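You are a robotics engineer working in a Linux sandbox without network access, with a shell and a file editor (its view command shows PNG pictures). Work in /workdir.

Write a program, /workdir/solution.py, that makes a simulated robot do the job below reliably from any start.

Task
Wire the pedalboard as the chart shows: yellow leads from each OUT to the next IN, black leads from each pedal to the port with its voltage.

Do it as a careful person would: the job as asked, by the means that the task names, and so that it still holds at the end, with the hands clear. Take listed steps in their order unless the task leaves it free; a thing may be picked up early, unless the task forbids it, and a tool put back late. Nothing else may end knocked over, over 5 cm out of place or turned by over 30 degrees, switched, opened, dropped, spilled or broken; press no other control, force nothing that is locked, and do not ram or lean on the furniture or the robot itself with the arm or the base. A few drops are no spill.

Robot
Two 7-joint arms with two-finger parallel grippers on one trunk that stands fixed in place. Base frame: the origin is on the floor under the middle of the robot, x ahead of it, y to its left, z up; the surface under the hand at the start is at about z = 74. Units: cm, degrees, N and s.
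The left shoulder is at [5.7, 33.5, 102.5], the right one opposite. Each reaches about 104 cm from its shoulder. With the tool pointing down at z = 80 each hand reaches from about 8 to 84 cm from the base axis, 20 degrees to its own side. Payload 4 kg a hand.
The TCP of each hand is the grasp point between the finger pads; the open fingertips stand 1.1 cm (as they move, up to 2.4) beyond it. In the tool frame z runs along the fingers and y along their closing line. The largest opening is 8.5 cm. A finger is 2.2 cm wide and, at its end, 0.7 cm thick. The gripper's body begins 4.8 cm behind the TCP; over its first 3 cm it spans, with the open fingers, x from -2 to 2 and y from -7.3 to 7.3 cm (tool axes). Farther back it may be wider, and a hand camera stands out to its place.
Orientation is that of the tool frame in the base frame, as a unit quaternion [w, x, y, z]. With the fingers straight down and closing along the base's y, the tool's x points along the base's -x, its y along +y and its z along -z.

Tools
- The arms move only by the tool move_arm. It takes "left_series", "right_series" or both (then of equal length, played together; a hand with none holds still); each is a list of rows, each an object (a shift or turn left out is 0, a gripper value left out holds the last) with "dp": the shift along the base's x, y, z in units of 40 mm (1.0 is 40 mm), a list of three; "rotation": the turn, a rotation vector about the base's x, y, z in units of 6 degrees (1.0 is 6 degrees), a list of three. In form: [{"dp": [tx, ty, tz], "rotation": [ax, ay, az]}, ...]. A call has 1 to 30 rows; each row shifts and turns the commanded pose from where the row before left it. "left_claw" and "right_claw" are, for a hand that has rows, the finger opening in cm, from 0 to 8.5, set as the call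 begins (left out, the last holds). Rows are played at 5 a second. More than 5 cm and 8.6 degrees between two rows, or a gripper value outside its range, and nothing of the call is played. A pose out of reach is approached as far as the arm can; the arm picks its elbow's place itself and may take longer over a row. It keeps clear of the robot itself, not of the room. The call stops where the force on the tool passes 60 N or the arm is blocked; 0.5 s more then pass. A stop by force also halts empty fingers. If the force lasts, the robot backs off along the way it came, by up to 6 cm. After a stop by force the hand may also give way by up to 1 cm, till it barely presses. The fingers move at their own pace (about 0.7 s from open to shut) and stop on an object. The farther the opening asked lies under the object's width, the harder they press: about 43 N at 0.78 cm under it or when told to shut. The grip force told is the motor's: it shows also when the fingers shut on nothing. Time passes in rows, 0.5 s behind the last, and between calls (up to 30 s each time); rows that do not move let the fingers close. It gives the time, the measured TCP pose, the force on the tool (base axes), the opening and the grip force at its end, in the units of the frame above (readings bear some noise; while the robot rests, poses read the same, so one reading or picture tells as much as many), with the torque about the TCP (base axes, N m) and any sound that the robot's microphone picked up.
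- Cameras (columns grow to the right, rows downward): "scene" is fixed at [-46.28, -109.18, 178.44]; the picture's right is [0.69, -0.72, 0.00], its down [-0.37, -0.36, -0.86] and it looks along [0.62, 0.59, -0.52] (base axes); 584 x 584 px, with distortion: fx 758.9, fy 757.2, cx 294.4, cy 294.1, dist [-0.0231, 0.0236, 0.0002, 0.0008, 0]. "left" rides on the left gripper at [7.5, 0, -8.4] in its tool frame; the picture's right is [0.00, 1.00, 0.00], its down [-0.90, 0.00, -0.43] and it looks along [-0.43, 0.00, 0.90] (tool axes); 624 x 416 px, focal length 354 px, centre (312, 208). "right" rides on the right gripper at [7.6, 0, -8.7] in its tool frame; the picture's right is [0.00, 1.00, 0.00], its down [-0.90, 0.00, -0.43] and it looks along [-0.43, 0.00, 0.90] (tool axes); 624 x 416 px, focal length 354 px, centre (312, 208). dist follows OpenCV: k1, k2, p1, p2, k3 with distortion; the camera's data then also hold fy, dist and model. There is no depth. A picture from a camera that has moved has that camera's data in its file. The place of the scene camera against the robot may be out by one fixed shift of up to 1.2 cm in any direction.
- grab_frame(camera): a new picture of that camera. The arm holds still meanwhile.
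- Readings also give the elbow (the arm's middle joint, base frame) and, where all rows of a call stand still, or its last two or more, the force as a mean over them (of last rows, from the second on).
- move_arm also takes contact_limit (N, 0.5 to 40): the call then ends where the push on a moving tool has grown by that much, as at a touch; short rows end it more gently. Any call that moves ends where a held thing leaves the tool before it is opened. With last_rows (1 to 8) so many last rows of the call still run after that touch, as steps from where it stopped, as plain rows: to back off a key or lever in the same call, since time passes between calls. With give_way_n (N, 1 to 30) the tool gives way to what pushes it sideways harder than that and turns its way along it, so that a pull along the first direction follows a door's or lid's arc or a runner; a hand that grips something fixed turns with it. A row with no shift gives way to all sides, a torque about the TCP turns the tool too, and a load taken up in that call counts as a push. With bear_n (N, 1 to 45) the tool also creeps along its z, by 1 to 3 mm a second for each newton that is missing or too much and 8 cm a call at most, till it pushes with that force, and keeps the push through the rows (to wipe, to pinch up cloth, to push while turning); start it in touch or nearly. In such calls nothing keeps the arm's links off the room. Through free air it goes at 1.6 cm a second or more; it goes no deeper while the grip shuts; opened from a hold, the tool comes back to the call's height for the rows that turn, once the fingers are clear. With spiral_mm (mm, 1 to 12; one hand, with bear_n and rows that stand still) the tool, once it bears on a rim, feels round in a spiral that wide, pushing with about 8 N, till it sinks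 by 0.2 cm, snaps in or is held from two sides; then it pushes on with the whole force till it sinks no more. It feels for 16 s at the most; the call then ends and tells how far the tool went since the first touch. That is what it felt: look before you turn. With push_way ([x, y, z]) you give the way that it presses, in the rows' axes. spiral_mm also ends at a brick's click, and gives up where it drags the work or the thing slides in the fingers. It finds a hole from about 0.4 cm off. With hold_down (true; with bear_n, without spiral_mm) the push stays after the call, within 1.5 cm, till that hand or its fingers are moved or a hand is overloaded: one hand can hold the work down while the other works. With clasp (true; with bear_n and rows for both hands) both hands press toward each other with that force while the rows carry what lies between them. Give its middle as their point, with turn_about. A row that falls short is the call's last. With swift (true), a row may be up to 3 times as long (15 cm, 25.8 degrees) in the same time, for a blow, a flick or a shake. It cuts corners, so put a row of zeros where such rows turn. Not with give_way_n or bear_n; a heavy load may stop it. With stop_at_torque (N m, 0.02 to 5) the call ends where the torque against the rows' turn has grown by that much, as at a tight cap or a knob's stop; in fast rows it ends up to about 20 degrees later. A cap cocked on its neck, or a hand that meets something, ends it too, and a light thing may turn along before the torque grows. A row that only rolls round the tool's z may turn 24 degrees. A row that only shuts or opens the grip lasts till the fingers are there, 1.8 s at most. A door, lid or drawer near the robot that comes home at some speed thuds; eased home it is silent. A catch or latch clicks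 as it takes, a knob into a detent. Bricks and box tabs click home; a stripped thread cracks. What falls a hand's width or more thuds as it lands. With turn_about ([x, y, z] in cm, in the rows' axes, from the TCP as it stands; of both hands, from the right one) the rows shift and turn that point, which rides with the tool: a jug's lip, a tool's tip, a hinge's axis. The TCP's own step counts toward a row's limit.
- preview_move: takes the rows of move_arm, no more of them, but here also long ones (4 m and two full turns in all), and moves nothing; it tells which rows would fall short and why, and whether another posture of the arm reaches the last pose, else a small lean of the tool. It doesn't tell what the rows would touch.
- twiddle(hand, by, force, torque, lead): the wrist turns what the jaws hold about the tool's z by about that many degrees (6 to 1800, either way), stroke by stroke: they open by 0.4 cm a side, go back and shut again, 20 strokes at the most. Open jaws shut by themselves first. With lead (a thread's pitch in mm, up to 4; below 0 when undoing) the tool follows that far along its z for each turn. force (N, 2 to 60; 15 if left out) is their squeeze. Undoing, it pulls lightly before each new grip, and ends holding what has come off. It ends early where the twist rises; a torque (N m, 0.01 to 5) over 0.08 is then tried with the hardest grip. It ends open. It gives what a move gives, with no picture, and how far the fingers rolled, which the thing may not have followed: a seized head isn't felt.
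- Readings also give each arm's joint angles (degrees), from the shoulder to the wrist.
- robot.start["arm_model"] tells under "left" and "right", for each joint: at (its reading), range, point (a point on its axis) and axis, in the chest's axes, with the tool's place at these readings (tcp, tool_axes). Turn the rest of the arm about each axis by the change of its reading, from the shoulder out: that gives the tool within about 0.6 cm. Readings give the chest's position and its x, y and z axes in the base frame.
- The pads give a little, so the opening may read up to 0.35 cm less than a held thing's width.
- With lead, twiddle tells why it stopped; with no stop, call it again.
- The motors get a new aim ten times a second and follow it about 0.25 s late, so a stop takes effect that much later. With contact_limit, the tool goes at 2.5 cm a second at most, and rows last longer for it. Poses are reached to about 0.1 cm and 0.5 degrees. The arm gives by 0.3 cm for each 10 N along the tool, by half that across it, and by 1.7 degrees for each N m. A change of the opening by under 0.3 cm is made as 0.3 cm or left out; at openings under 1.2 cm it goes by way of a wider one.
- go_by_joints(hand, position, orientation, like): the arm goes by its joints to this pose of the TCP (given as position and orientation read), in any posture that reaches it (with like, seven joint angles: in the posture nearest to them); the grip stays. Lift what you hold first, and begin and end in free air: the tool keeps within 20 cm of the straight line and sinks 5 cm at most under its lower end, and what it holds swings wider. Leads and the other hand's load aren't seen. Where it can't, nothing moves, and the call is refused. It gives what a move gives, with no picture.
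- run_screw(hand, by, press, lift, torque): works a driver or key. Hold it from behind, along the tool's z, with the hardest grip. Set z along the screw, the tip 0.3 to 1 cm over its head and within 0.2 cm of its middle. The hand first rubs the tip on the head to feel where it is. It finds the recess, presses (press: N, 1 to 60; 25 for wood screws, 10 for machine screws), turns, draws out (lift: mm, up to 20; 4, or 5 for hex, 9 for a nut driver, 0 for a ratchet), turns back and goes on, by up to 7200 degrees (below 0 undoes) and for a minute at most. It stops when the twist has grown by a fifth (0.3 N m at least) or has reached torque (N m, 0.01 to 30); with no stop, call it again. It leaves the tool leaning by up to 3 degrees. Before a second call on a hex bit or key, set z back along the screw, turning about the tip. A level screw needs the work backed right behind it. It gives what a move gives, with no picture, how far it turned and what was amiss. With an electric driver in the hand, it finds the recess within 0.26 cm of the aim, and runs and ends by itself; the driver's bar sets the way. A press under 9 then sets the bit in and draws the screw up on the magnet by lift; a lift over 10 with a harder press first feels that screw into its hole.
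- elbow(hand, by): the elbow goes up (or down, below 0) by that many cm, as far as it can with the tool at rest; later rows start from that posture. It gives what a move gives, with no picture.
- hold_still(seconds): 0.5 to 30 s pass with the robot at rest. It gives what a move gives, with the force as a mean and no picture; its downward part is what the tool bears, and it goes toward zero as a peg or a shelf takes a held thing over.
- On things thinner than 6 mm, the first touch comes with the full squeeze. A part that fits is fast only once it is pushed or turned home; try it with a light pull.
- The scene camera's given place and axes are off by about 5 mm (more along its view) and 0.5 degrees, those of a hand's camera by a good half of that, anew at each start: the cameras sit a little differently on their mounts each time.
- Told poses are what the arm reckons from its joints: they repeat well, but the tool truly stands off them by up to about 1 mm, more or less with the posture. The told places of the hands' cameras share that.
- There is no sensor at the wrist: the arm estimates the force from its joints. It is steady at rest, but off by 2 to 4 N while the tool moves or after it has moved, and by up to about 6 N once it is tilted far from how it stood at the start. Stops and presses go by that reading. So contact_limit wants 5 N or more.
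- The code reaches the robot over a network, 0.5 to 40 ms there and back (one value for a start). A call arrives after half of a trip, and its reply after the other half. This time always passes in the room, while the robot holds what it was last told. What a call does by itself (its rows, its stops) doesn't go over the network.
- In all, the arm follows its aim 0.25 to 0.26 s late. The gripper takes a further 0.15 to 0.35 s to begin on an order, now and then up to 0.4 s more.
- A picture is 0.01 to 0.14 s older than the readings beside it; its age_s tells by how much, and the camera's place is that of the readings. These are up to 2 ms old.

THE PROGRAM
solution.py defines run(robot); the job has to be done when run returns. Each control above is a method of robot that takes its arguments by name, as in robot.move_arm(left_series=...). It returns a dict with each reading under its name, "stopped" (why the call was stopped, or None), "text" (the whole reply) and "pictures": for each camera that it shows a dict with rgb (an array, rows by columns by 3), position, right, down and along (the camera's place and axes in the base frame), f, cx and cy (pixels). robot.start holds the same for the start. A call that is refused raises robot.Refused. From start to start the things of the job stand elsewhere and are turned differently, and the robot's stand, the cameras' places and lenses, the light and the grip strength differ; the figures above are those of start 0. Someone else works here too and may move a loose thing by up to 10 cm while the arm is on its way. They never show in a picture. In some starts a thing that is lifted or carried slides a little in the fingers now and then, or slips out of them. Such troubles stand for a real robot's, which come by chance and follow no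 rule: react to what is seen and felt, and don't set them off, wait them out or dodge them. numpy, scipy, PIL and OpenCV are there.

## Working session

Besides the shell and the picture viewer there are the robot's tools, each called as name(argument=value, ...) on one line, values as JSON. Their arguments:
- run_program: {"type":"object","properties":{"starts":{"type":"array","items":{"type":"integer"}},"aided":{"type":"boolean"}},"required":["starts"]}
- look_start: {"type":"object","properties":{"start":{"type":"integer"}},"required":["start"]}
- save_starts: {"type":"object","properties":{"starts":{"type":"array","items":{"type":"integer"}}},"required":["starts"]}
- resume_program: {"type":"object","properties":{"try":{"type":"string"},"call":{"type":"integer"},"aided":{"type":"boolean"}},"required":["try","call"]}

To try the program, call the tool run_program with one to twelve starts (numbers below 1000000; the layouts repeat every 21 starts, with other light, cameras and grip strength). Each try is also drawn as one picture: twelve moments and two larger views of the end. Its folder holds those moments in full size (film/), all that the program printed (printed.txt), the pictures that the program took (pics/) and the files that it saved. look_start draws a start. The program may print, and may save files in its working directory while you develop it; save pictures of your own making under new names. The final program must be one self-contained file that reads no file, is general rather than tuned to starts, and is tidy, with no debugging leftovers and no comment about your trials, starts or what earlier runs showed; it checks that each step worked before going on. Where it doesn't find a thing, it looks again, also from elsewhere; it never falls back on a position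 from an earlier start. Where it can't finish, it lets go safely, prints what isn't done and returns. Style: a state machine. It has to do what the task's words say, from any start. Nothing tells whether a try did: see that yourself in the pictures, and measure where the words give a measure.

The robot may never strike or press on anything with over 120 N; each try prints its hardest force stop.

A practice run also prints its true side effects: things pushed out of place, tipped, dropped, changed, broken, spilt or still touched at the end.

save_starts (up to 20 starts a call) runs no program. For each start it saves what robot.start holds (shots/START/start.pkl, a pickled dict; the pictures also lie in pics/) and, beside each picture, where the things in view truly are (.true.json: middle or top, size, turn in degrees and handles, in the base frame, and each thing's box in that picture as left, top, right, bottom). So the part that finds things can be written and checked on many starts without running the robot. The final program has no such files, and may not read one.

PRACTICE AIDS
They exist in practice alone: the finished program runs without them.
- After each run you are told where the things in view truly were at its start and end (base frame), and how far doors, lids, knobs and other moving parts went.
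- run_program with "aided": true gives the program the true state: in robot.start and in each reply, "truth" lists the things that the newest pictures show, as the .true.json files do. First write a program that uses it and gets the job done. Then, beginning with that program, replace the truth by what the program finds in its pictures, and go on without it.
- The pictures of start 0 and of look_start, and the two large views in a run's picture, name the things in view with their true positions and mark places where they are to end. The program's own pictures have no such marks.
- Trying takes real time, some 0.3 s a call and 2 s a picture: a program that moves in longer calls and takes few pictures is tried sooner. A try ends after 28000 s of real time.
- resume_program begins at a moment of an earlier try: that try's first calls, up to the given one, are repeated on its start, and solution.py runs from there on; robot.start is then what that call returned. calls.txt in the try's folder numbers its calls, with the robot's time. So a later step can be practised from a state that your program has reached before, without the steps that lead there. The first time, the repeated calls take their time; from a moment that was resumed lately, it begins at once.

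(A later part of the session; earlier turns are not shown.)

View /workdir/tmp/v.png

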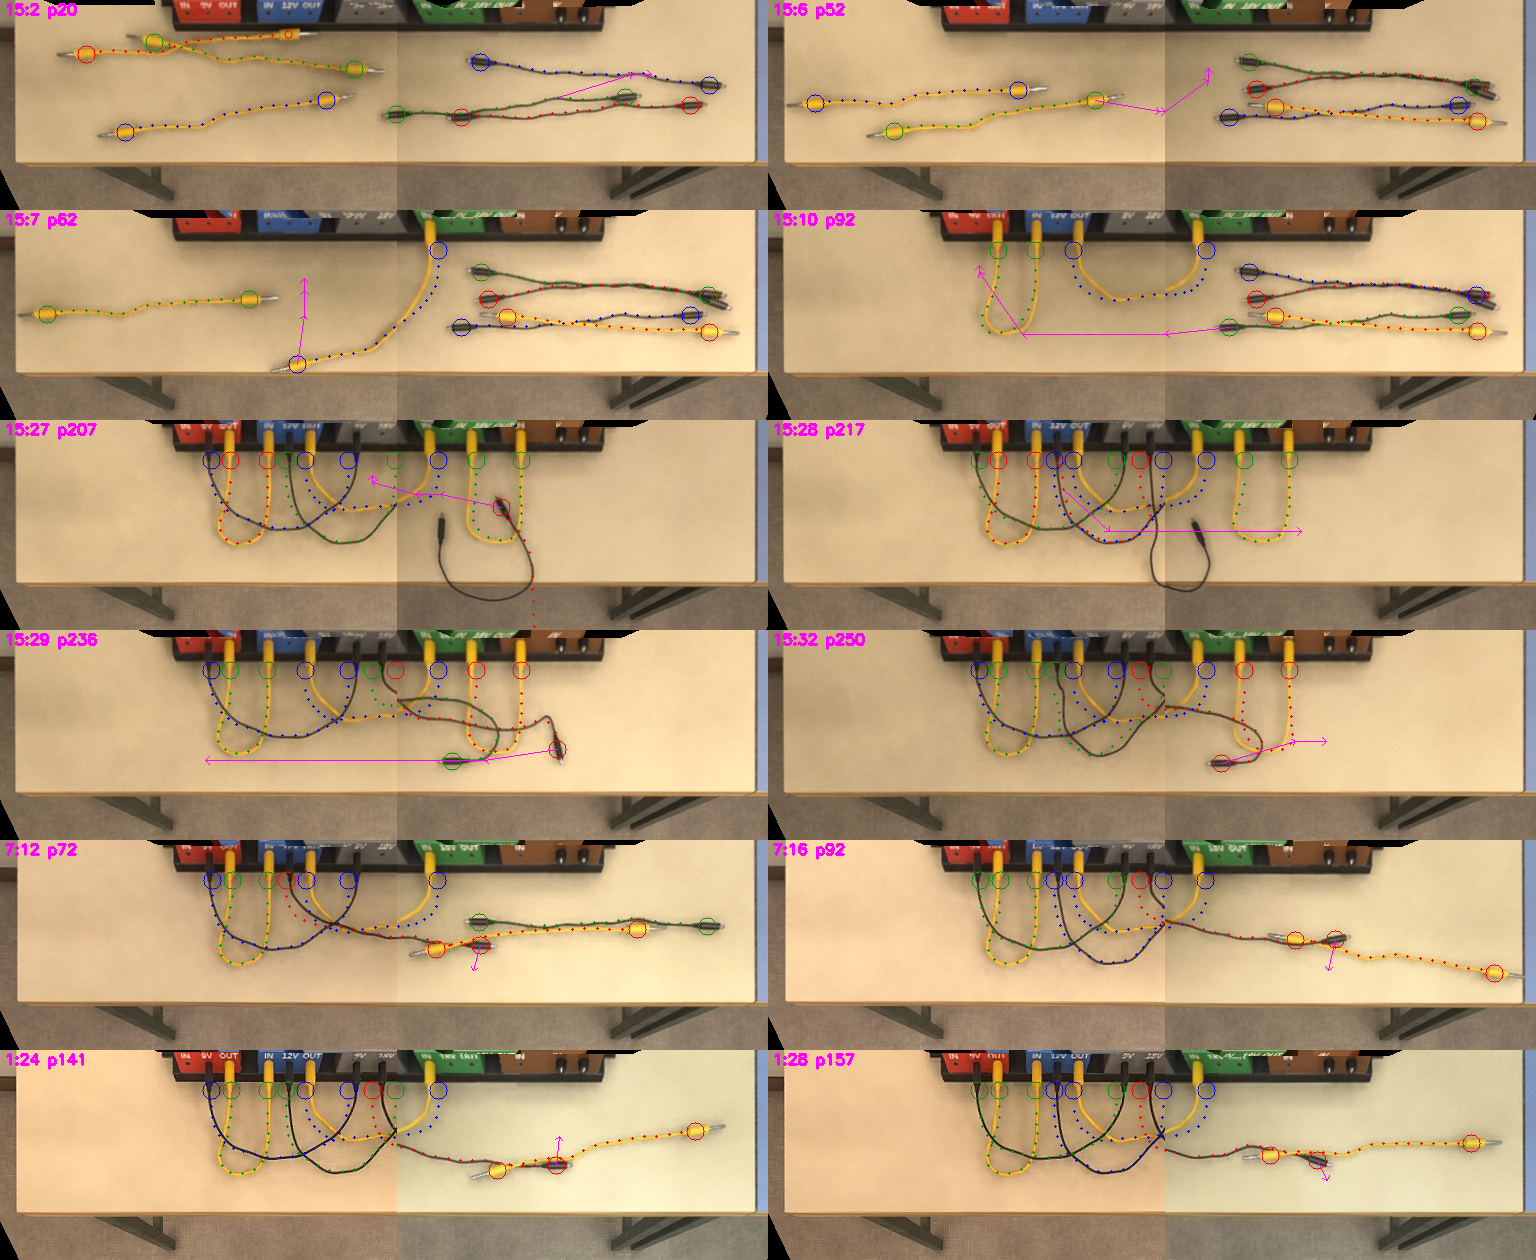

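```bash
cd /workdir; wc -l src/*; cat src/a_head.py src/b_geom.py src/c_arms.py
```

```text
   24 src/a_head.py
  169 src/b_geom.py
  200 src/c_arms.py
  263 src/d_board.py
  353 src/e_leads.py
  374 src/f_plan.py
  356 src/g_job.py
 1739 total
"""Wire a pedalboard: patch leads along the chart's signal chain, power leads to the matching ports.

The program is a state machine (see Job). It finds the board, calibrates the hand cameras on its
sockets and reads their labels and the chart. Then it surveys the leads and moves one plug at a time,
checking each step, until every link is made. Lengths are in cm, angles in degrees, forces in N.
Places are given in the board's frame: u into the sockets, v to the left along them, h over the table.
"""
import itertools
import math
from dataclasses import dataclass, replace
from enum import Enum, auto
from functools import cached_property

import cv2
import numpy as np
from scipy.optimize import least_squares
from scipy.spatial import cKDTree
from scipy.spatial.transform import Rotation

HANDS = ("left", "right")
SIDE = {"left": 1.0, "right": -1.0}
INWARD, LEFTWARD, UP = np.eye(3)
ROUGH_TABLE_Z = 74.0


# ---------------------------------------------------------------- geometry

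def heading(yaw, pitch=0.0):
    """Unit vector(s) that point along yaw and rise by pitch."""
    yaw, pitch = np.broadcast_arrays(np.radians(yaw), np.radians(pitch))
    return np.stack([np.cos(yaw) * np.cos(pitch), np.sin(yaw) * np.cos(pitch), np.sin(pitch)], -1)


def bearing(vector):
    return np.degrees(np.arctan2(vector[..., 1], vector[..., 0]))


def wrap(angle, around=0.0):
    return around + (angle - around + 180.0) % 360.0 - 180.0


def unit(vector):
    return vector / np.maximum(np.linalg.norm(vector, axis=-1, keepdims=True), 1e-9)


def gap(a, b):
    """Level distance between points."""
    return np.linalg.norm((np.asarray(a) - np.asarray(b))[..., :2], axis=-1)


def lifted(points, height):
    """The points at another height."""
    return points + (height - points[..., 2:]) * UP


def grid(corner, down, across, rows, columns):
    """Points in rows and columns on a plane."""
    return corner + np.arange(rows)[:, None, None] * down + np.arange(columns)[None, :, None] * across


def peak_offset(before, peak, after):
    """Where a parabola through three samples peaks, from the middle one."""
    return 0.5 * (before - after) / min(before - 2 * peak + after, -1e-9)


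FINGERS_DOWN = np.diag([-1.0, 1.0, -1.0])


@dataclass(frozen=True)
class Pose:
    """A TCP pose: fingers down and leaning toward yaw by tilt, camera behind; roll leans the wrist right."""
    place: np.ndarray
    yaw: float = 0.0
    tilt: float = 0.0
    roll: float = 0.0

    @classmethod
    def of(cls, place, axes):
        yaw, roll, pitch = Rotation.from_matrix(axes @ FINGERS_DOWN).as_euler("ZXY", degrees=True)
        return cls(np.array(place, float), yaw, -pitch, roll)

    @cached_property
    def axes(self):
        return Rotation.from_euler("ZXY", [self.yaw, self.roll, -self.tilt], degrees=True).as_matrix() @ FINGERS_DOWN

    @property
    def angles(self):
        return np.array([self.yaw, self.tilt, self.roll])

    def shifted(self, by):
        return replace(self, place=self.place + by)

    def at_height(self, height):
        return replace(self, place=lifted(self.place, height))

    def toward(self, other, share):
        return Pose(self.place + share * (other.place - self.place),
                    *(self.angles + share * (other.angles - self.angles)))


@dataclass
class Frame:
    """Where the board's frame stands in the base frame, as one arm reckons it."""
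    origin: np.ndarray
    yaw: float

    @property
    def axes(self):
        return np.array([heading(self.yaw), heading(self.yaw + 90.0), UP])

    def base(self, points):
        return self.origin + np.asarray(points, float) @ self.axes

    def local(self, points):
        return (np.asarray(points, float) - self.origin) @ self.axes.T


# ---------------------------------------------------------------- pictures

OPEN_FINGERTIPS = np.array([[0.81, -4.26, 1.26], [0.81, 4.26, 1.26]])     # their inner corners, in the tool frame


class Picture:
    """A picture of a hand camera, with the camera's place in the board's frame."""

    def __init__(self, hand, data, opening, tool, frame, mount):
        self.hand, self.opening, self.tool = hand, opening, tool
        self.rgb = np.asarray(data["rgb"], np.float32)
        self.told_eye = np.array(data["position"], float)
        self.told_axes = np.array([data["right"], data["down"], data["along"]], float)
        self.focal = float(data["f"])
        self.centre = np.array([data["cx"], data["cy"]]) - 0.5
        self.locate(frame, mount)

    def locate(self, frame, mount):
        """Place the camera; mount is its correction (shift, turn) in its own axes."""
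        self.eye = frame.local(self.told_eye + mount[:3] @ self.told_axes)
        self.axes = Rotation.from_rotvec(mount[3:], degrees=True).as_matrix() @ self.told_axes @ frame.axes.T
        self.fingertips = frame.local(self.tool[0] + OPEN_FINGERTIPS @ self.tool[1].T)

    def project(self, points):
        seen = (points - self.eye) @ self.axes.T
        return seen[..., :2] / np.maximum(seen[..., 2:], 1e-3) * self.focal + self.centre

    def ground(self, pixels, height):
        """Where the rays of pixels reach a height."""
        rays = (pixels - self.centre) / self.focal @ self.axes[:2] + self.axes[2]
        return self.eye + rays * (height - self.eye[2]) / np.minimum(rays[..., 2:], -1e-3)

    def sample(self, image, points):
        """The image's values at a grid (rows by columns) of points."""
        pixels = np.clip(self.project(points), -9, 9999).astype(np.float32)
        return cv2.remap(image, pixels, None, cv2.INTER_LINEAR, borderMode=cv2.BORDER_REPLICATE)

    def shows(self, points):
        """Whether points lie inside the picture and clear of the hand's own fingers."""
        pixels = self.project(points)
        column, row = pixels[..., 0], pixels[..., 1]
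        inside = (column > 2) & (row > 2) & (column < self.rgb.shape[1] - 3) & (row < self.rgb.shape[0] - 3)
        aside = np.abs(column - self.centre[0])
        fingertip = 14.5 * self.opening
        return inside & ((row < 238 + 0.35 * np.maximum(aside - fingertip - 60, 0)) | (aside < 0.8 * fingertip - 8))


def sight_fingertips(pictures):
    """The pixels of the open fingertips' inner corners, which stay dark in all of a hand's pictures; or None."""
    def dark_length(strip):
        strip = strip.mean(1)
        return ((strip[-2:].mean() - strip) / (strip[-2:].mean() - strip[:2].mean())).sum() - 0.5

    brightest, corner, pixels = np.max([picture.rgb.max(-1) for picture in pictures], axis=0), np.ones((24, 24), np.float32), []
    corner[8:, :16] = 0.0
    for columns in (np.arange(140, 250), np.arange(483, 373, -1)):
        part = np.minimum(brightest[220:320, columns], np.median(brightest[220:320, columns]))
        _, match, _, (left, top) = cv2.minMaxLoc(cv2.matchTemplate(part, corner, cv2.TM_CCOEFF_NORMED))
        if match < 0.75:
            return None
        part = part[top:top + 24, left:left + 24]
        pixels.append([np.interp(left + 11 + dark_length(part[13:24, 11:23].T), range(len(columns)), columns),
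                       220 + top + 12 - dark_length(part[12:2:-1, 3:11])])
    return np.array(pixels)


def colour_masks(rgb):
    """Where a picture has the colour of each box on the board."""
    total = rgb.sum(-1) + 1.0
    red, green, blue = np.moveaxis(rgb, -1, 0) / total
    lit = total > 90
    return {"red": lit & (red > 0.57) & (green < 0.25),
            "blue": lit & (blue > 0.42) & (red < 0.23),
            "green": lit & (green > 0.44) & (red < 0.33),
            "brown": lit & (red > 0.46) & (green > 0.25) & (green < 0.34) & (total < 380)}



# ---------------------------------------------------------------- the arms

FAST, TURN_PACE = 4.5, 7.5          # cm and degrees for one row
WRIST_BACK = 30.95                  # from the TCP to the wrist's centre
WRIST_REACH = (25.5, 71.5)          # from the shoulder
CAMERA_PLACE, CAMERA_PITCH = np.array([7.5, 0.0, -8.4]), 25.5
WORK_POSTURE = [-56, 39, -92, 91, -140, -94, -36]       # elbow out, wrist free to turn both ways


def other(hand):
    return HANDS[hand == "left"]


class Chain:
    """A model of one arm's joints; like the robot, it follows a path with the least joint motion."""

    def __init__(self, model, chest):
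        self.zero, self.limits = np.array(model["at"]), np.array(model["range"])
        self.points, self.axes = np.array(model["point"]) + chest, unit(np.array(model["axis"]))
        self.tcp, self.tool_axes = np.array(model["tcp"]) + chest, np.array(model["tool_axes"]).T

    def tool(self, joints):
        """The TCP's place and axes in the base frame, and how each joint shifts and turns it."""
        turn, shift, points, axes = np.eye(3), np.zeros(3), [], []
        bends = Rotation.from_rotvec(self.axes * (joints - self.zero)[:, None], degrees=True).as_matrix()
        for point, axis, bend in zip(self.points, self.axes, bends):
            points.append(turn @ point + shift)
            axes.append(turn @ axis)
            shift, turn = shift + turn @ (point - bend @ point), turn @ bend
        place = turn @ self.tcp + shift
        return place, turn @ self.tool_axes, np.hstack([np.cross(axes, place - points), WRIST_BACK * np.array(axes)]).T

    def solve(self, joints, place, axes):
        """The posture nearest to the given one that has the tool at a pose close by."""
        for _ in range(3):
            now, now_axes, effect = self.tool(joints)
            error = np.append(place - now, WRIST_BACK * Rotation.from_matrix(axes @ now_axes.T).as_rotvec())
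            joints = joints + np.degrees(effect.T @ np.linalg.solve(effect @ effect.T + 4 * np.eye(6), error))
        return joints

    def swings(self, joints):
        """The posture, and others with the elbow swung either way while the tool stays."""
        place, axes, _ = self.tool(joints)
        yield joints
        for sign in (1.0, -1.0):
            swung, way = joints, sign * np.linalg.svd(self.tool(joints)[2])[2][-1]
            for _ in range(6):
                free = np.linalg.svd(self.tool(swung)[2])[2][-1]
                way = free * np.sign(free @ way)
                swung = self.solve(swung + 22.0 * way, place, axes)
                yield swung

    def leeway(self, joints, poses):
        """How many degrees the arm keeps from its limits, its dead points and a low elbow along poses."""
        least = np.inf
        for place, axes in poses:
            joints = self.solve(joints, place, axes)
            to_limits = np.delete(np.minimum(joints - self.limits[:, 0], self.limits[:, 1] - joints), 3)
            least = min(least, to_limits.min(), abs(joints[1]), abs(joints[5]) + 4.0, 112.0 - abs(joints[1]))
        return least


class Arms:
    """The robot's controls, in the board's frame."""

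    def __init__(self, robot):
        self.robot = robot
        self.reading = dict(robot.start)
        self.frames = {hand: Frame(ROUGH_TABLE_Z * UP, 0.0) for hand in HANDS}
        self.mounts = {hand: np.zeros(6) for hand in HANDS}
        self.chains = {hand: Chain(robot.start["arm_model"][hand], robot.start["chest position"]) for hand in HANDS}
        self.sounds = []

    def call(self, control, **arguments):
        """Use one of the robot's controls and keep its readings; False if it was refused or stopped."""
        try:
            reply = getattr(self.robot, control)(**arguments)
        except self.robot.Refused:
            return False
        self.reading.update(reply)
        self.sounds += [line for line in reply["text"].splitlines() if line.startswith("heard")]
        return not reply.get("stopped")

    def heard(self, sound):
        """Whether that sound came since it was last asked for."""
        before = len(self.sounds)
        self.sounds = [line for line in self.sounds if sound not in line]
        return len(self.sounds) < before

    def tool(self, hand):
        """The TCP's place and axes in the base frame."""
        w, x, y, z = self.reading[hand + "_orientation"]
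        return np.array(self.reading[hand + "_position"]), Rotation.from_quat([x, y, z, w]).as_matrix()

    def pose(self, hand):
        place, axes = self.tool(hand)
        return Pose.of(self.frames[hand].local(place), self.frames[hand].axes @ axes)

    def opening(self, hand):
        return self.reading[hand + "_opening"]

    def shoulder(self, hand):
        return self.frames[hand].local(self.chains[hand].points[1])

    def rest(self, hand):
        """A pose out of the other arm's way."""
        frame = self.frames[hand]
        return Pose(frame.local([42.0, SIDE[hand] * 44.0, 110.0]), -frame.yaw, 5.0)

    def picture(self, hand):
        self.call("grab_frame", camera=hand)
        return Picture(hand, self.reading["pictures"][hand], self.opening(hand), self.tool(hand),
                       self.frames[hand], self.mounts[hand])

    def slack(self, hand, places, ways):
        """How far the wrist stays inside its reach with the TCP at places and the fingers along ways."""
        distance = np.linalg.norm(places - WRIST_BACK * ways - self.shoulder(hand), axis=-1)
        return np.minimum(distance - WRIST_REACH[0], WRIST_REACH[1] - distance)

    def within_reach(self, hand, pose):
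        return self.slack(hand, pose.place, pose.axes[:, 2]) > 1.0 and abs(pose.yaw) < 170.0

    def steps(self, hand, path, pace, turn_pace):
        """The hand's pose, then poses in even steps through those of a path."""
        poses = [self.pose(hand)]
        for goal in path:
            now = poses[-1]
            count = math.ceil(max(np.linalg.norm(goal.place - now.place) / pace,
                                  np.linalg.norm(goal.angles - now.angles) / turn_pace, 1e-3))
            poses += [now.toward(goal, (step + 1) / count) for step in range(count)]
        return poses

    def rows(self, hand, path, pace, turn_pace=TURN_PACE):
        """Rows that take the hand from where it is along a path."""
        axes, poses = self.frames[hand].axes, self.steps(hand, path, pace, turn_pace)
        return [{"dp": ((b.place - a.place) @ axes / 4).tolist(),
                 "rotation": (Rotation.from_matrix(b.axes @ a.axes.T).as_rotvec(degrees=True) @ axes / 6).tolist()}
                for a, b in zip(poses, poses[1:])]

    @staticmethod
    def series(rows):
        """Each hand's rows as the arguments of as many calls as they need."""
        count = max(map(len, rows.values()))
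        return [{hand + "_series": (own + [{}] * count)[first:min(first + 30, count)] for hand, own in rows.items()}
                for first in range(0, count, 30)]

    def play(self, rows, **options):
        """Play each hand's rows together; False if a call was stopped."""
        return all(self.call("move_arm", **series, **options) for series in self.series(rows))

    def move(self, paths, pace=FAST, **options):
        """Move the hands along their paths; True if each got to its end."""
        return (self.play({hand: self.rows(hand, path, pace) for hand, path in paths.items()}, **options)
                and all(np.linalg.norm(self.pose(hand).place - path[-1].place) < 1.0 for hand, path in paths.items()))

    def nudge(self, hand, shift, steps=1, **options):
        """Shift the hand's aim, whatever holds the hand off it."""
        return self.play({hand: [{"dp": (shift @ self.frames[hand].axes / 4 / steps).tolist()}] * steps}, **options)

    def press(self, hand, force, path=(), **options):
        """Push toward the sockets with a force, while the hand goes slowly along a path."""
        return self.play({hand: self.rows(hand, path, 1.0, 2.6) or [{}] * 3},
                         bear_n=force, push_way=self.frames[hand].axes[0].tolist(), **options)

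    def grip(self, hand, opening):
        self.play({hand: [{}]}, **{hand + "_claw": float(opening)})

    def take_work_posture(self, hand):
        """Go by the joints to a high pose from which the wrist can turn both ways."""
        return any(self.call("go_by_joints", hand=hand, position=[x, SIDE[hand] * y, z], orientation=[0, 0, 1, 0],
                             like=WORK_POSTURE) for x, y, z in ((44.0, 36.0, 106.0), (42.0, 30.0, 110.0), (38.0, 42.0, 112.0)))

    def take_posture_for(self, hand, path):
        """Swing the elbow of a raised arm, if need be, so that it can follow a path; False if no posture can."""
        frame, chain, joints = self.frames[hand], self.chains[hand], np.array(self.reading[hand + "_joint angles"])
        poses = [(frame.base(pose.place), frame.axes.T @ pose.axes) for pose in self.steps(hand, path, 7.0, 20.0)]
        present = chain.leeway(joints, poses)
        if present > 12.0:
            return True
        leeway, best = max(((chain.leeway(swung, poses), swung) for swung in chain.swings(joints)), key=lambda pair: pair[0])
        if leeway < max(present + 4.0, 3.0):
            return present > 3.0
        return self.call("go_by_joints", hand=hand, position=self.reading[hand + "_position"],
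                         orientation=self.reading[hand + "_orientation"], like=best.tolist())

    def prepare(self, paths):
        """Get the raised arms ready for their paths; False if they can't follow them."""
        if not all(self.take_posture_for(hand, path) for hand, path in paths.items()):
            return False
        rows = {hand: self.rows(hand, path, pace=40.0, turn_pace=45.0) for hand, path in paths.items()}
        return self.call("preview_move", **self.series(rows)[0]) and "fall short" not in self.reading["text"]


def viewpoint(target, yaw, tilt, distance, below=0.0):
    """The pose that has a target at a distance from the camera, so many degrees nearer than the picture's middle."""
    pose = Pose(np.zeros(3), yaw, tilt)
    ray = heading(yaw, tilt + CAMERA_PITCH - below - 90.0)
    return pose.shifted(target - distance * ray - pose.axes @ CAMERA_PLACE)
```

```bash
cd /workdir; cat src/d_board.py
```

```text
# ---------------------------------------------------------------- the board and the chart

PEDALS, SUPPLY, AMP = ("red", "blue", "green"), "grey", "brown"
FRONT_COLOURS = {"red": (1.0, 0.31, 0.22), "blue": (0.45, 0.65, 1.0), "green": (0.53, 1.0, 0.51),
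                 "grey": (1.0, 0.93, 0.84), "brown": (1.0, 0.61, 0.35)}
BOARD_H, SOCKET_H = 2.2, 4.1


def box_feet(picture):
    """Points where a coloured box stands on the black board."""
    value = picture.rgb.max(-1)
    coloured = np.any(list(colour_masks(picture.rgb).values()), axis=0)
    solid = cv2.erode(coloured.astype(np.uint8), np.ones((2, 5), np.uint8)) > 0
    feet = solid[7:] & coloured[5:-2] & ~coloured[4:-3] & (value[1:-6] < 0.5 * value[7:])
    rows, columns = np.nonzero(feet)
    points = picture.ground(np.stack([columns, rows + 4.5], -1), BOARD_H)
    return points[picture.shows(points) & (gap(points, picture.eye) < 90)]


def rough_board(pictures):
    """The board's frame (in the pictures' frame) from the line of the boxes' fronts, or None."""
    points = np.vstack([box_feet(picture) for picture in pictures])
    if len(points) < 60:
        return None
    lines = []
    for yaw in np.arange(-85.0, 85.0):
        counts, edges = np.histogram(points @ heading(yaw), np.arange(-50.0, 200.0, 0.5))
        counts = np.convolve(counts, [1, 2, 2, 2, 1], "same")
        lines.append((counts.max(), yaw, edges[counts.argmax()] + 0.25))
    _, yaw, distance = max(lines)
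    points = points[np.abs(points @ heading(yaw) - distance) < 1.5]
    along = points @ heading(yaw + 90.0)
    first, last = np.percentile(along, [2, 98])
    if len(points) < 60 or last - first < 35:
        return None
    slope, distance = np.polyfit(along, points @ heading(yaw), 1)
    middle = (first + last) / 2
    return Frame((distance + slope * middle) * heading(yaw) + middle * heading(yaw + 90.0),
                 yaw - math.degrees(math.atan(slope)))


# The printed labels, one character for 0.125 cm.
VOLTAGES = ("9V", "12V", "18V")
LABEL_NAMES = ("IN", "OUT") + VOLTAGES
LABEL_PRINT = """\
                      |                      |                      |                      |                      |
      .. .+   +.      |  .++.  ..   ......++ |      +++ .+.  .+.    |   .+.   ++. ..   ..  |   .+.  .+++ ++   ++  |
      ++ +#+  #.      | +#++#+ .#   #++++#++.|     +#+#+.#+  +#     |  .##.  #++#..#.  ++  |  +##. .#++#..#.  ++  |
      ++ ++#. #.      | #+  .#..#   ++  +#   |     ++ .#.++  ++     |  ..#.  .  ++ #. .#.  |  ..#. .#. +. +. .#.  |
      ++ ++++ #.      |.#.   ++.#   #+  +#   |     ++.+#..#..#.     |    #.    .#. ++ .#   |    #.  ++++  ++ ++   |
      ++ ++.#.#.      |.#.   ++.#   #+  .#   |     .##+#. +.++      |    #.   +#.  .#.++   |    #+  ++++. .#.+.   |
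      ++ ++ ++#.      | ++  .#..#. .#.  .#   |      . +#  ++++      |    #.  .#.    +++.   |    ++ .#. ++  +++.   |
      ++ #+ .##.      | .#++#+  +#+#+.  +#   |     +#+#+  .##.      |  ..#+..#+...  +#+    |  .+#++.#++#+  +#+    |
      ++ +.  .+.      |  .++.    .+..   ..   |      +++    +.       |  +++++.+++++  .+.    |  +++++ .++.   .+.    |
                      |                      |                      |                      |                      |"""
FACE_CELL = 0.0625
LABELS = [cv2.resize(np.array([[" .+#".index(mark) for mark in line.split("|")[index]]
                               for line in LABEL_PRINT.splitlines()], np.float32),
                     None, fx=2, fy=2, interpolation=cv2.INTER_CUBIC) for index in range(len(LABEL_NAMES))]
LABEL_RISE = 1.45               # from a socket up to the middle of its label


@dataclass
class Sighting:
    """A socket in one picture."""
    picture: Picture
    pixel: np.ndarray
    v: float
    box: str
    label_match: np.ndarray

    @property
    def key(self):
        """What tells this socket from the others; a pedal has one power socket, whatever its voltage."""
        label = LABEL_NAMES[self.label_match.argmax()]
        return self.box, "power" if label in VOLTAGES and self.box != SUPPLY else label


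@dataclass(frozen=True)
class Socket:
    box: str
    label: str
    v: float

    def __str__(self):
        return f"{self.box} {self.label}"

    @property
    def mouth(self):
        return np.array([0.0, self.v, SOCKET_H])


def sight_sockets(picture):
    """Dark discs under a label on the boxes' fronts."""
    corner = np.array([0.0, picture.eye[1] + 32.0, SOCKET_H + 4.0])
    points = grid(corner, -FACE_CELL * UP, -FACE_CELL * LEFTWARD, 104, 1024)
    face, shown = picture.sample(picture.rgb, points), picture.shows(points)
    value = face.max(-1)
    radius = np.hypot(*np.mgrid[-10:11, -10:11]) * FACE_CELL
    disc = cv2.matchTemplate(value, np.clip((radius - 0.33) / 0.1 + 0.5, 0, 1).astype(np.float32), cv2.TM_CCOEFF_NORMED)
    disc = np.pad(disc, 10)
    print_match = [np.pad(cv2.matchTemplate(face.min(-1), label, cv2.TM_CCOEFF_NORMED), ((10, 9), (22, 21)))
                   for label in LABELS]
    sightings = []
    for row, column in np.argwhere((disc > 0.6) & (disc == cv2.dilate(disc, np.ones((15, 15), np.uint8)))):
        label_row = row - round(LABEL_RISE / FACE_CELL)
        if label_row < 10 or not shown[label_row - 8:row + 8, max(column - 20, 0):column + 21].all():
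            continue
        match = np.array([scores[label_row - 4:label_row + 5, column - 4:column + 5].max() for scores in print_match])
        colour = np.median(face[row - 6:row + 2, np.r_[column - 10:column - 8, column + 9:column + 11]], axis=(0, 1))
        if match.max() > 0.6 and value[row, column] < 0.7 * colour.max():
            place = (points[row, column] - FACE_CELL * peak_offset(*disc[row - 1:row + 2, column]) * UP
                     - FACE_CELL * peak_offset(*disc[row, column - 1:column + 2]) * LEFTWARD)
            box = min(FRONT_COLOURS, key=lambda name: np.linalg.norm(colour / colour.max() - FRONT_COLOURS[name]))
            sightings.append(Sighting(picture, picture.project(place), place[1], box, match))
    return sightings


MOUNT_SPREAD = np.array([0.4, 0.4, 0.8, 0.4, 0.4, 0.4])
PIXEL_SPREAD, FINGER_SPREAD = 0.3, 0.05
JACK_SPAN = 6.2                 # between a pedal's IN and OUT


def calibrate(arms, pictures):
    """Fit each arm's board frame, its camera's mount and the sockets' places to the pictures.

    Returns {key: (v, summed label match)} for the sockets that fit.
    """
    for picture in pictures:
        picture.locate(arms.frames[picture.hand], arms.mounts[picture.hand])
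    views = [view for view in map(sight_sockets, pictures) if view]
    sightings = [sighting for view in views for sighting in view]
    keys = sorted({sighting.key for sighting in sightings})
    if len(keys) < 4:
        return {}
    which = [[keys.index(sighting.key) for sighting in view] for view in views]
    pixels = np.array([sighting.pixel for sighting in sightings])
    jack_pairs = [(keys.index((pedal, "IN")), keys.index((pedal, "OUT"))) for pedal in PEDALS
                  if (pedal, "IN") in keys and (pedal, "OUT") in keys]

    by_hand = [[picture for picture in pictures if picture.hand == hand] for hand in HANDS]
    fingertips = [(own[0], sight_fingertips(own)) for own in by_hand if own]

    def unpack(values):
        per_hand = dict(zip(HANDS, values[:20].reshape(2, 10)))
        frames = {hand: Frame(arms.frames[hand].base(own[:3]), arms.frames[hand].yaw + own[3])
                  for hand, own in per_hand.items()}
        return frames, {hand: own[4:] for hand, own in per_hand.items()}, values[20:]

    def misfit(values):
        frames, mounts, places = unpack(values)
        mouths = np.outer(places, LEFTWARD) + SOCKET_H * UP
        for picture in pictures:
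            picture.locate(frames[picture.hand], mounts[picture.hand])
        seen = [view[0].picture.project(mouths[indices]) for view, indices in zip(views, which)]
        ties = [(picture.project(picture.fingertips) - corners).ravel() / FINGER_SPREAD
                for picture, corners in fingertips if corners is not None]
        left, right = (frames[hand] for hand in HANDS)
        spans = np.array([abs(places[a] - places[b]) for a, b in jack_pairs])
        return np.concatenate([(np.vstack(seen) - pixels).ravel() / PIXEL_SPREAD, *ties,
                               *(mounts[hand] / MOUNT_SPREAD for hand in HANDS), (spans - JACK_SPAN) / 0.003,
                               (left.origin - right.origin) / 0.3, [(left.yaw - right.yaw) / 0.2, values[1]]])

    guess = np.concatenate([*(np.append(np.zeros(4), arms.mounts[hand]) for hand in HANDS),
                            [np.median([s.v for s in sightings if s.key == key]) for key in keys]])
    fit = least_squares(misfit, guess, loss="soft_l1", f_scale=2.0)
    arms.frames, arms.mounts, places = unpack(fit.x)
    errors = np.linalg.norm(fit.fun[:pixels.size].reshape(-1, 2), axis=1) * PIXEL_SPREAD
    sockets = {}
    for key, v in zip(keys, places):
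        matches = [s.label_match for s, error in zip(sightings, errors) if s.key == key and error < 2.0]
        if matches:
            sockets[key] = v, np.mean(matches, axis=0)
    return sockets


def chart_row(picture):
    """The colours of the chart's row of boxes from left to right, or None."""
    blobs = []
    for colour, mask in colour_masks(picture.rgb).items():
        closed = cv2.morphologyEx(mask.astype(np.uint8), cv2.MORPH_CLOSE, np.ones((5, 5), np.uint8))
        boxes = cv2.connectedComponentsWithStats(closed)[2][1:]
        middles = boxes[:, :2] + boxes[:, 2:4] / 2
        blobs.append([(colour, box[2] * box[3], middle) for box, middle in zip(boxes, middles)
                      if 250 < box[4] < 4000 and picture.ground(middle, 6.0)[0] > 20.0])
    for row in itertools.product(*blobs):
        colours, areas, middles = zip(*sorted(row, key=lambda blob: -blob[2][0]))
        steps = np.diff(middles, axis=0)
        if max(areas) < 3 * min(areas) and np.abs(np.diff(steps, axis=0)).max() < 0.4 * np.abs(steps[:, 0]).min():
            return list(colours)
    return None


def name_sockets(found):
    """The sockets by box and label, each pedal with a voltage of its own; None if any is missing."""
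    wanted = ([(pedal, label) for pedal in PEDALS for label in ("IN", "OUT", "power")]
              + [(SUPPLY, voltage) for voltage in VOLTAGES] + [(AMP, "IN")])
    if any(key not in found for key in wanted):
        return None
    voltages = max(itertools.permutations(VOLTAGES), key=lambda order: sum(
        found[pedal, "power"][1][LABEL_NAMES.index(voltage)] for pedal, voltage in zip(PEDALS, order)))
    return {(box, label): Socket(box, voltages[PEDALS.index(box)] if label == "power" else label, found[box, label][0])
            for box, label in wanted}


class Board:
    """The boxes' shapes around the sockets that were found, and the table's edges."""

    def __init__(self, sockets):
        self.sockets = sockets
        middles = {box: np.mean([socket.v for socket in sockets.values() if socket.box == box]) for box in FRONT_COLOURS}
        self.middle = middles[SUPPLY]
        amp = middles[AMP]
        boxes = [((0, middles[pedal] - 4.6, BOARD_H), (11, middles[pedal] + 4.6, 6.5)) for pedal in PEDALS]
        boxes += [((5, middles[pedal] - 4.0, 6.5), (11, middles[pedal] + 4.0, 8.6)) for pedal in PEDALS]
        boxes += [((0, self.middle - 6.5, BOARD_H), (11, self.middle + 6.5, 6.5)),
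                  ((0, amp - 11.6, BOARD_H), (11, amp + 3.0, 14.6)), ((-1.7, amp - 10.3, 3.5), (0, amp - 4.9, 5.7))]
        right, left = min(low[1] for low, _ in boxes) - 1.4, max(high[1] for _, high in boxes) + 1.4
        boxes += [((-0.4, right, 0.4), (13, left, BOARD_H)), ((3.5, right - 2.6, 0), (9, left + 2.6, 0.8))]
        self.boxes = np.array(boxes, float)
        self.skin = np.vstack([box_skin(low, high) for low, high in self.boxes])
        self.front = self.right = self.left = None
        self.edges_known = False

    def clearance(self, points):
        """How far points are from the nearest box."""
        points = np.asarray(points)[..., None, :]
        outside = np.maximum(np.maximum(self.boxes[:, 0] - points, points - self.boxes[:, 1]), 0.0)
        return np.linalg.norm(outside, axis=-1).min(-1)

    def margin(self, points):
        """How far points are inside the table's edges."""
        u, v = points[..., 0], points[..., 1]
        return np.minimum(u - self.front, np.minimum(v - self.right, self.left - v))

    def find_edges(self, pictures):
        """Measure how far the table goes on; False if the pictures show too little of it."""
        self.front = -10.0 - table_reach(pictures, (-10.0, self.middle - 45.0), -INWARD, 90.0 * LEFTWARD)
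        self.left, self.right = (
            self.middle + side * (30.0 + table_reach(pictures, (-2.0, self.middle + side * 30.0), side * LEFTWARD,
                                                     (self.front + 3.0) * INWARD)) for side in (1.0, -1.0))
        self.edges_known = self.front < -14.0 and self.left - self.right > 90.0
        return self.edges_known


def box_skin(low, high):
    """Points about 1 cm apart on a box's front, top and sides."""
    points = np.stack(np.meshgrid(*(np.linspace(a, b, int(b - a) + 2) for a, b in zip(low, high))), -1).reshape(-1, 3)
    return points[(points[:, :2] == low[:2]).any(1) | (points[:, 1:] == high[1:]).any(1)]


def table_reach(pictures, corner, outward, across):
    """How far outward from a line on the table its colour ends, or the view of it."""
    points = grid(np.append(corner, 0.0), 0.2 * outward, across / 100, 250, 100)
    steps, shown = np.zeros((2, 247, 100), bool)
    for picture in pictures:
        colour, inside = np.log(picture.sample(picture.rgb, points) + 5.0), picture.shows(points)
        inside = inside[3:] & inside[:-3]
        steps |= inside & (np.abs(colour[3:] - colour[:-3]).max(-1) > 0.15)
        shown |= inside
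    ends = (steps.sum(1) > 0.8 * shown.sum(1)) | (shown.mean(1) < 0.3)
    return 0.2 * (np.argmax(np.append(ends, True)) + 2)
```

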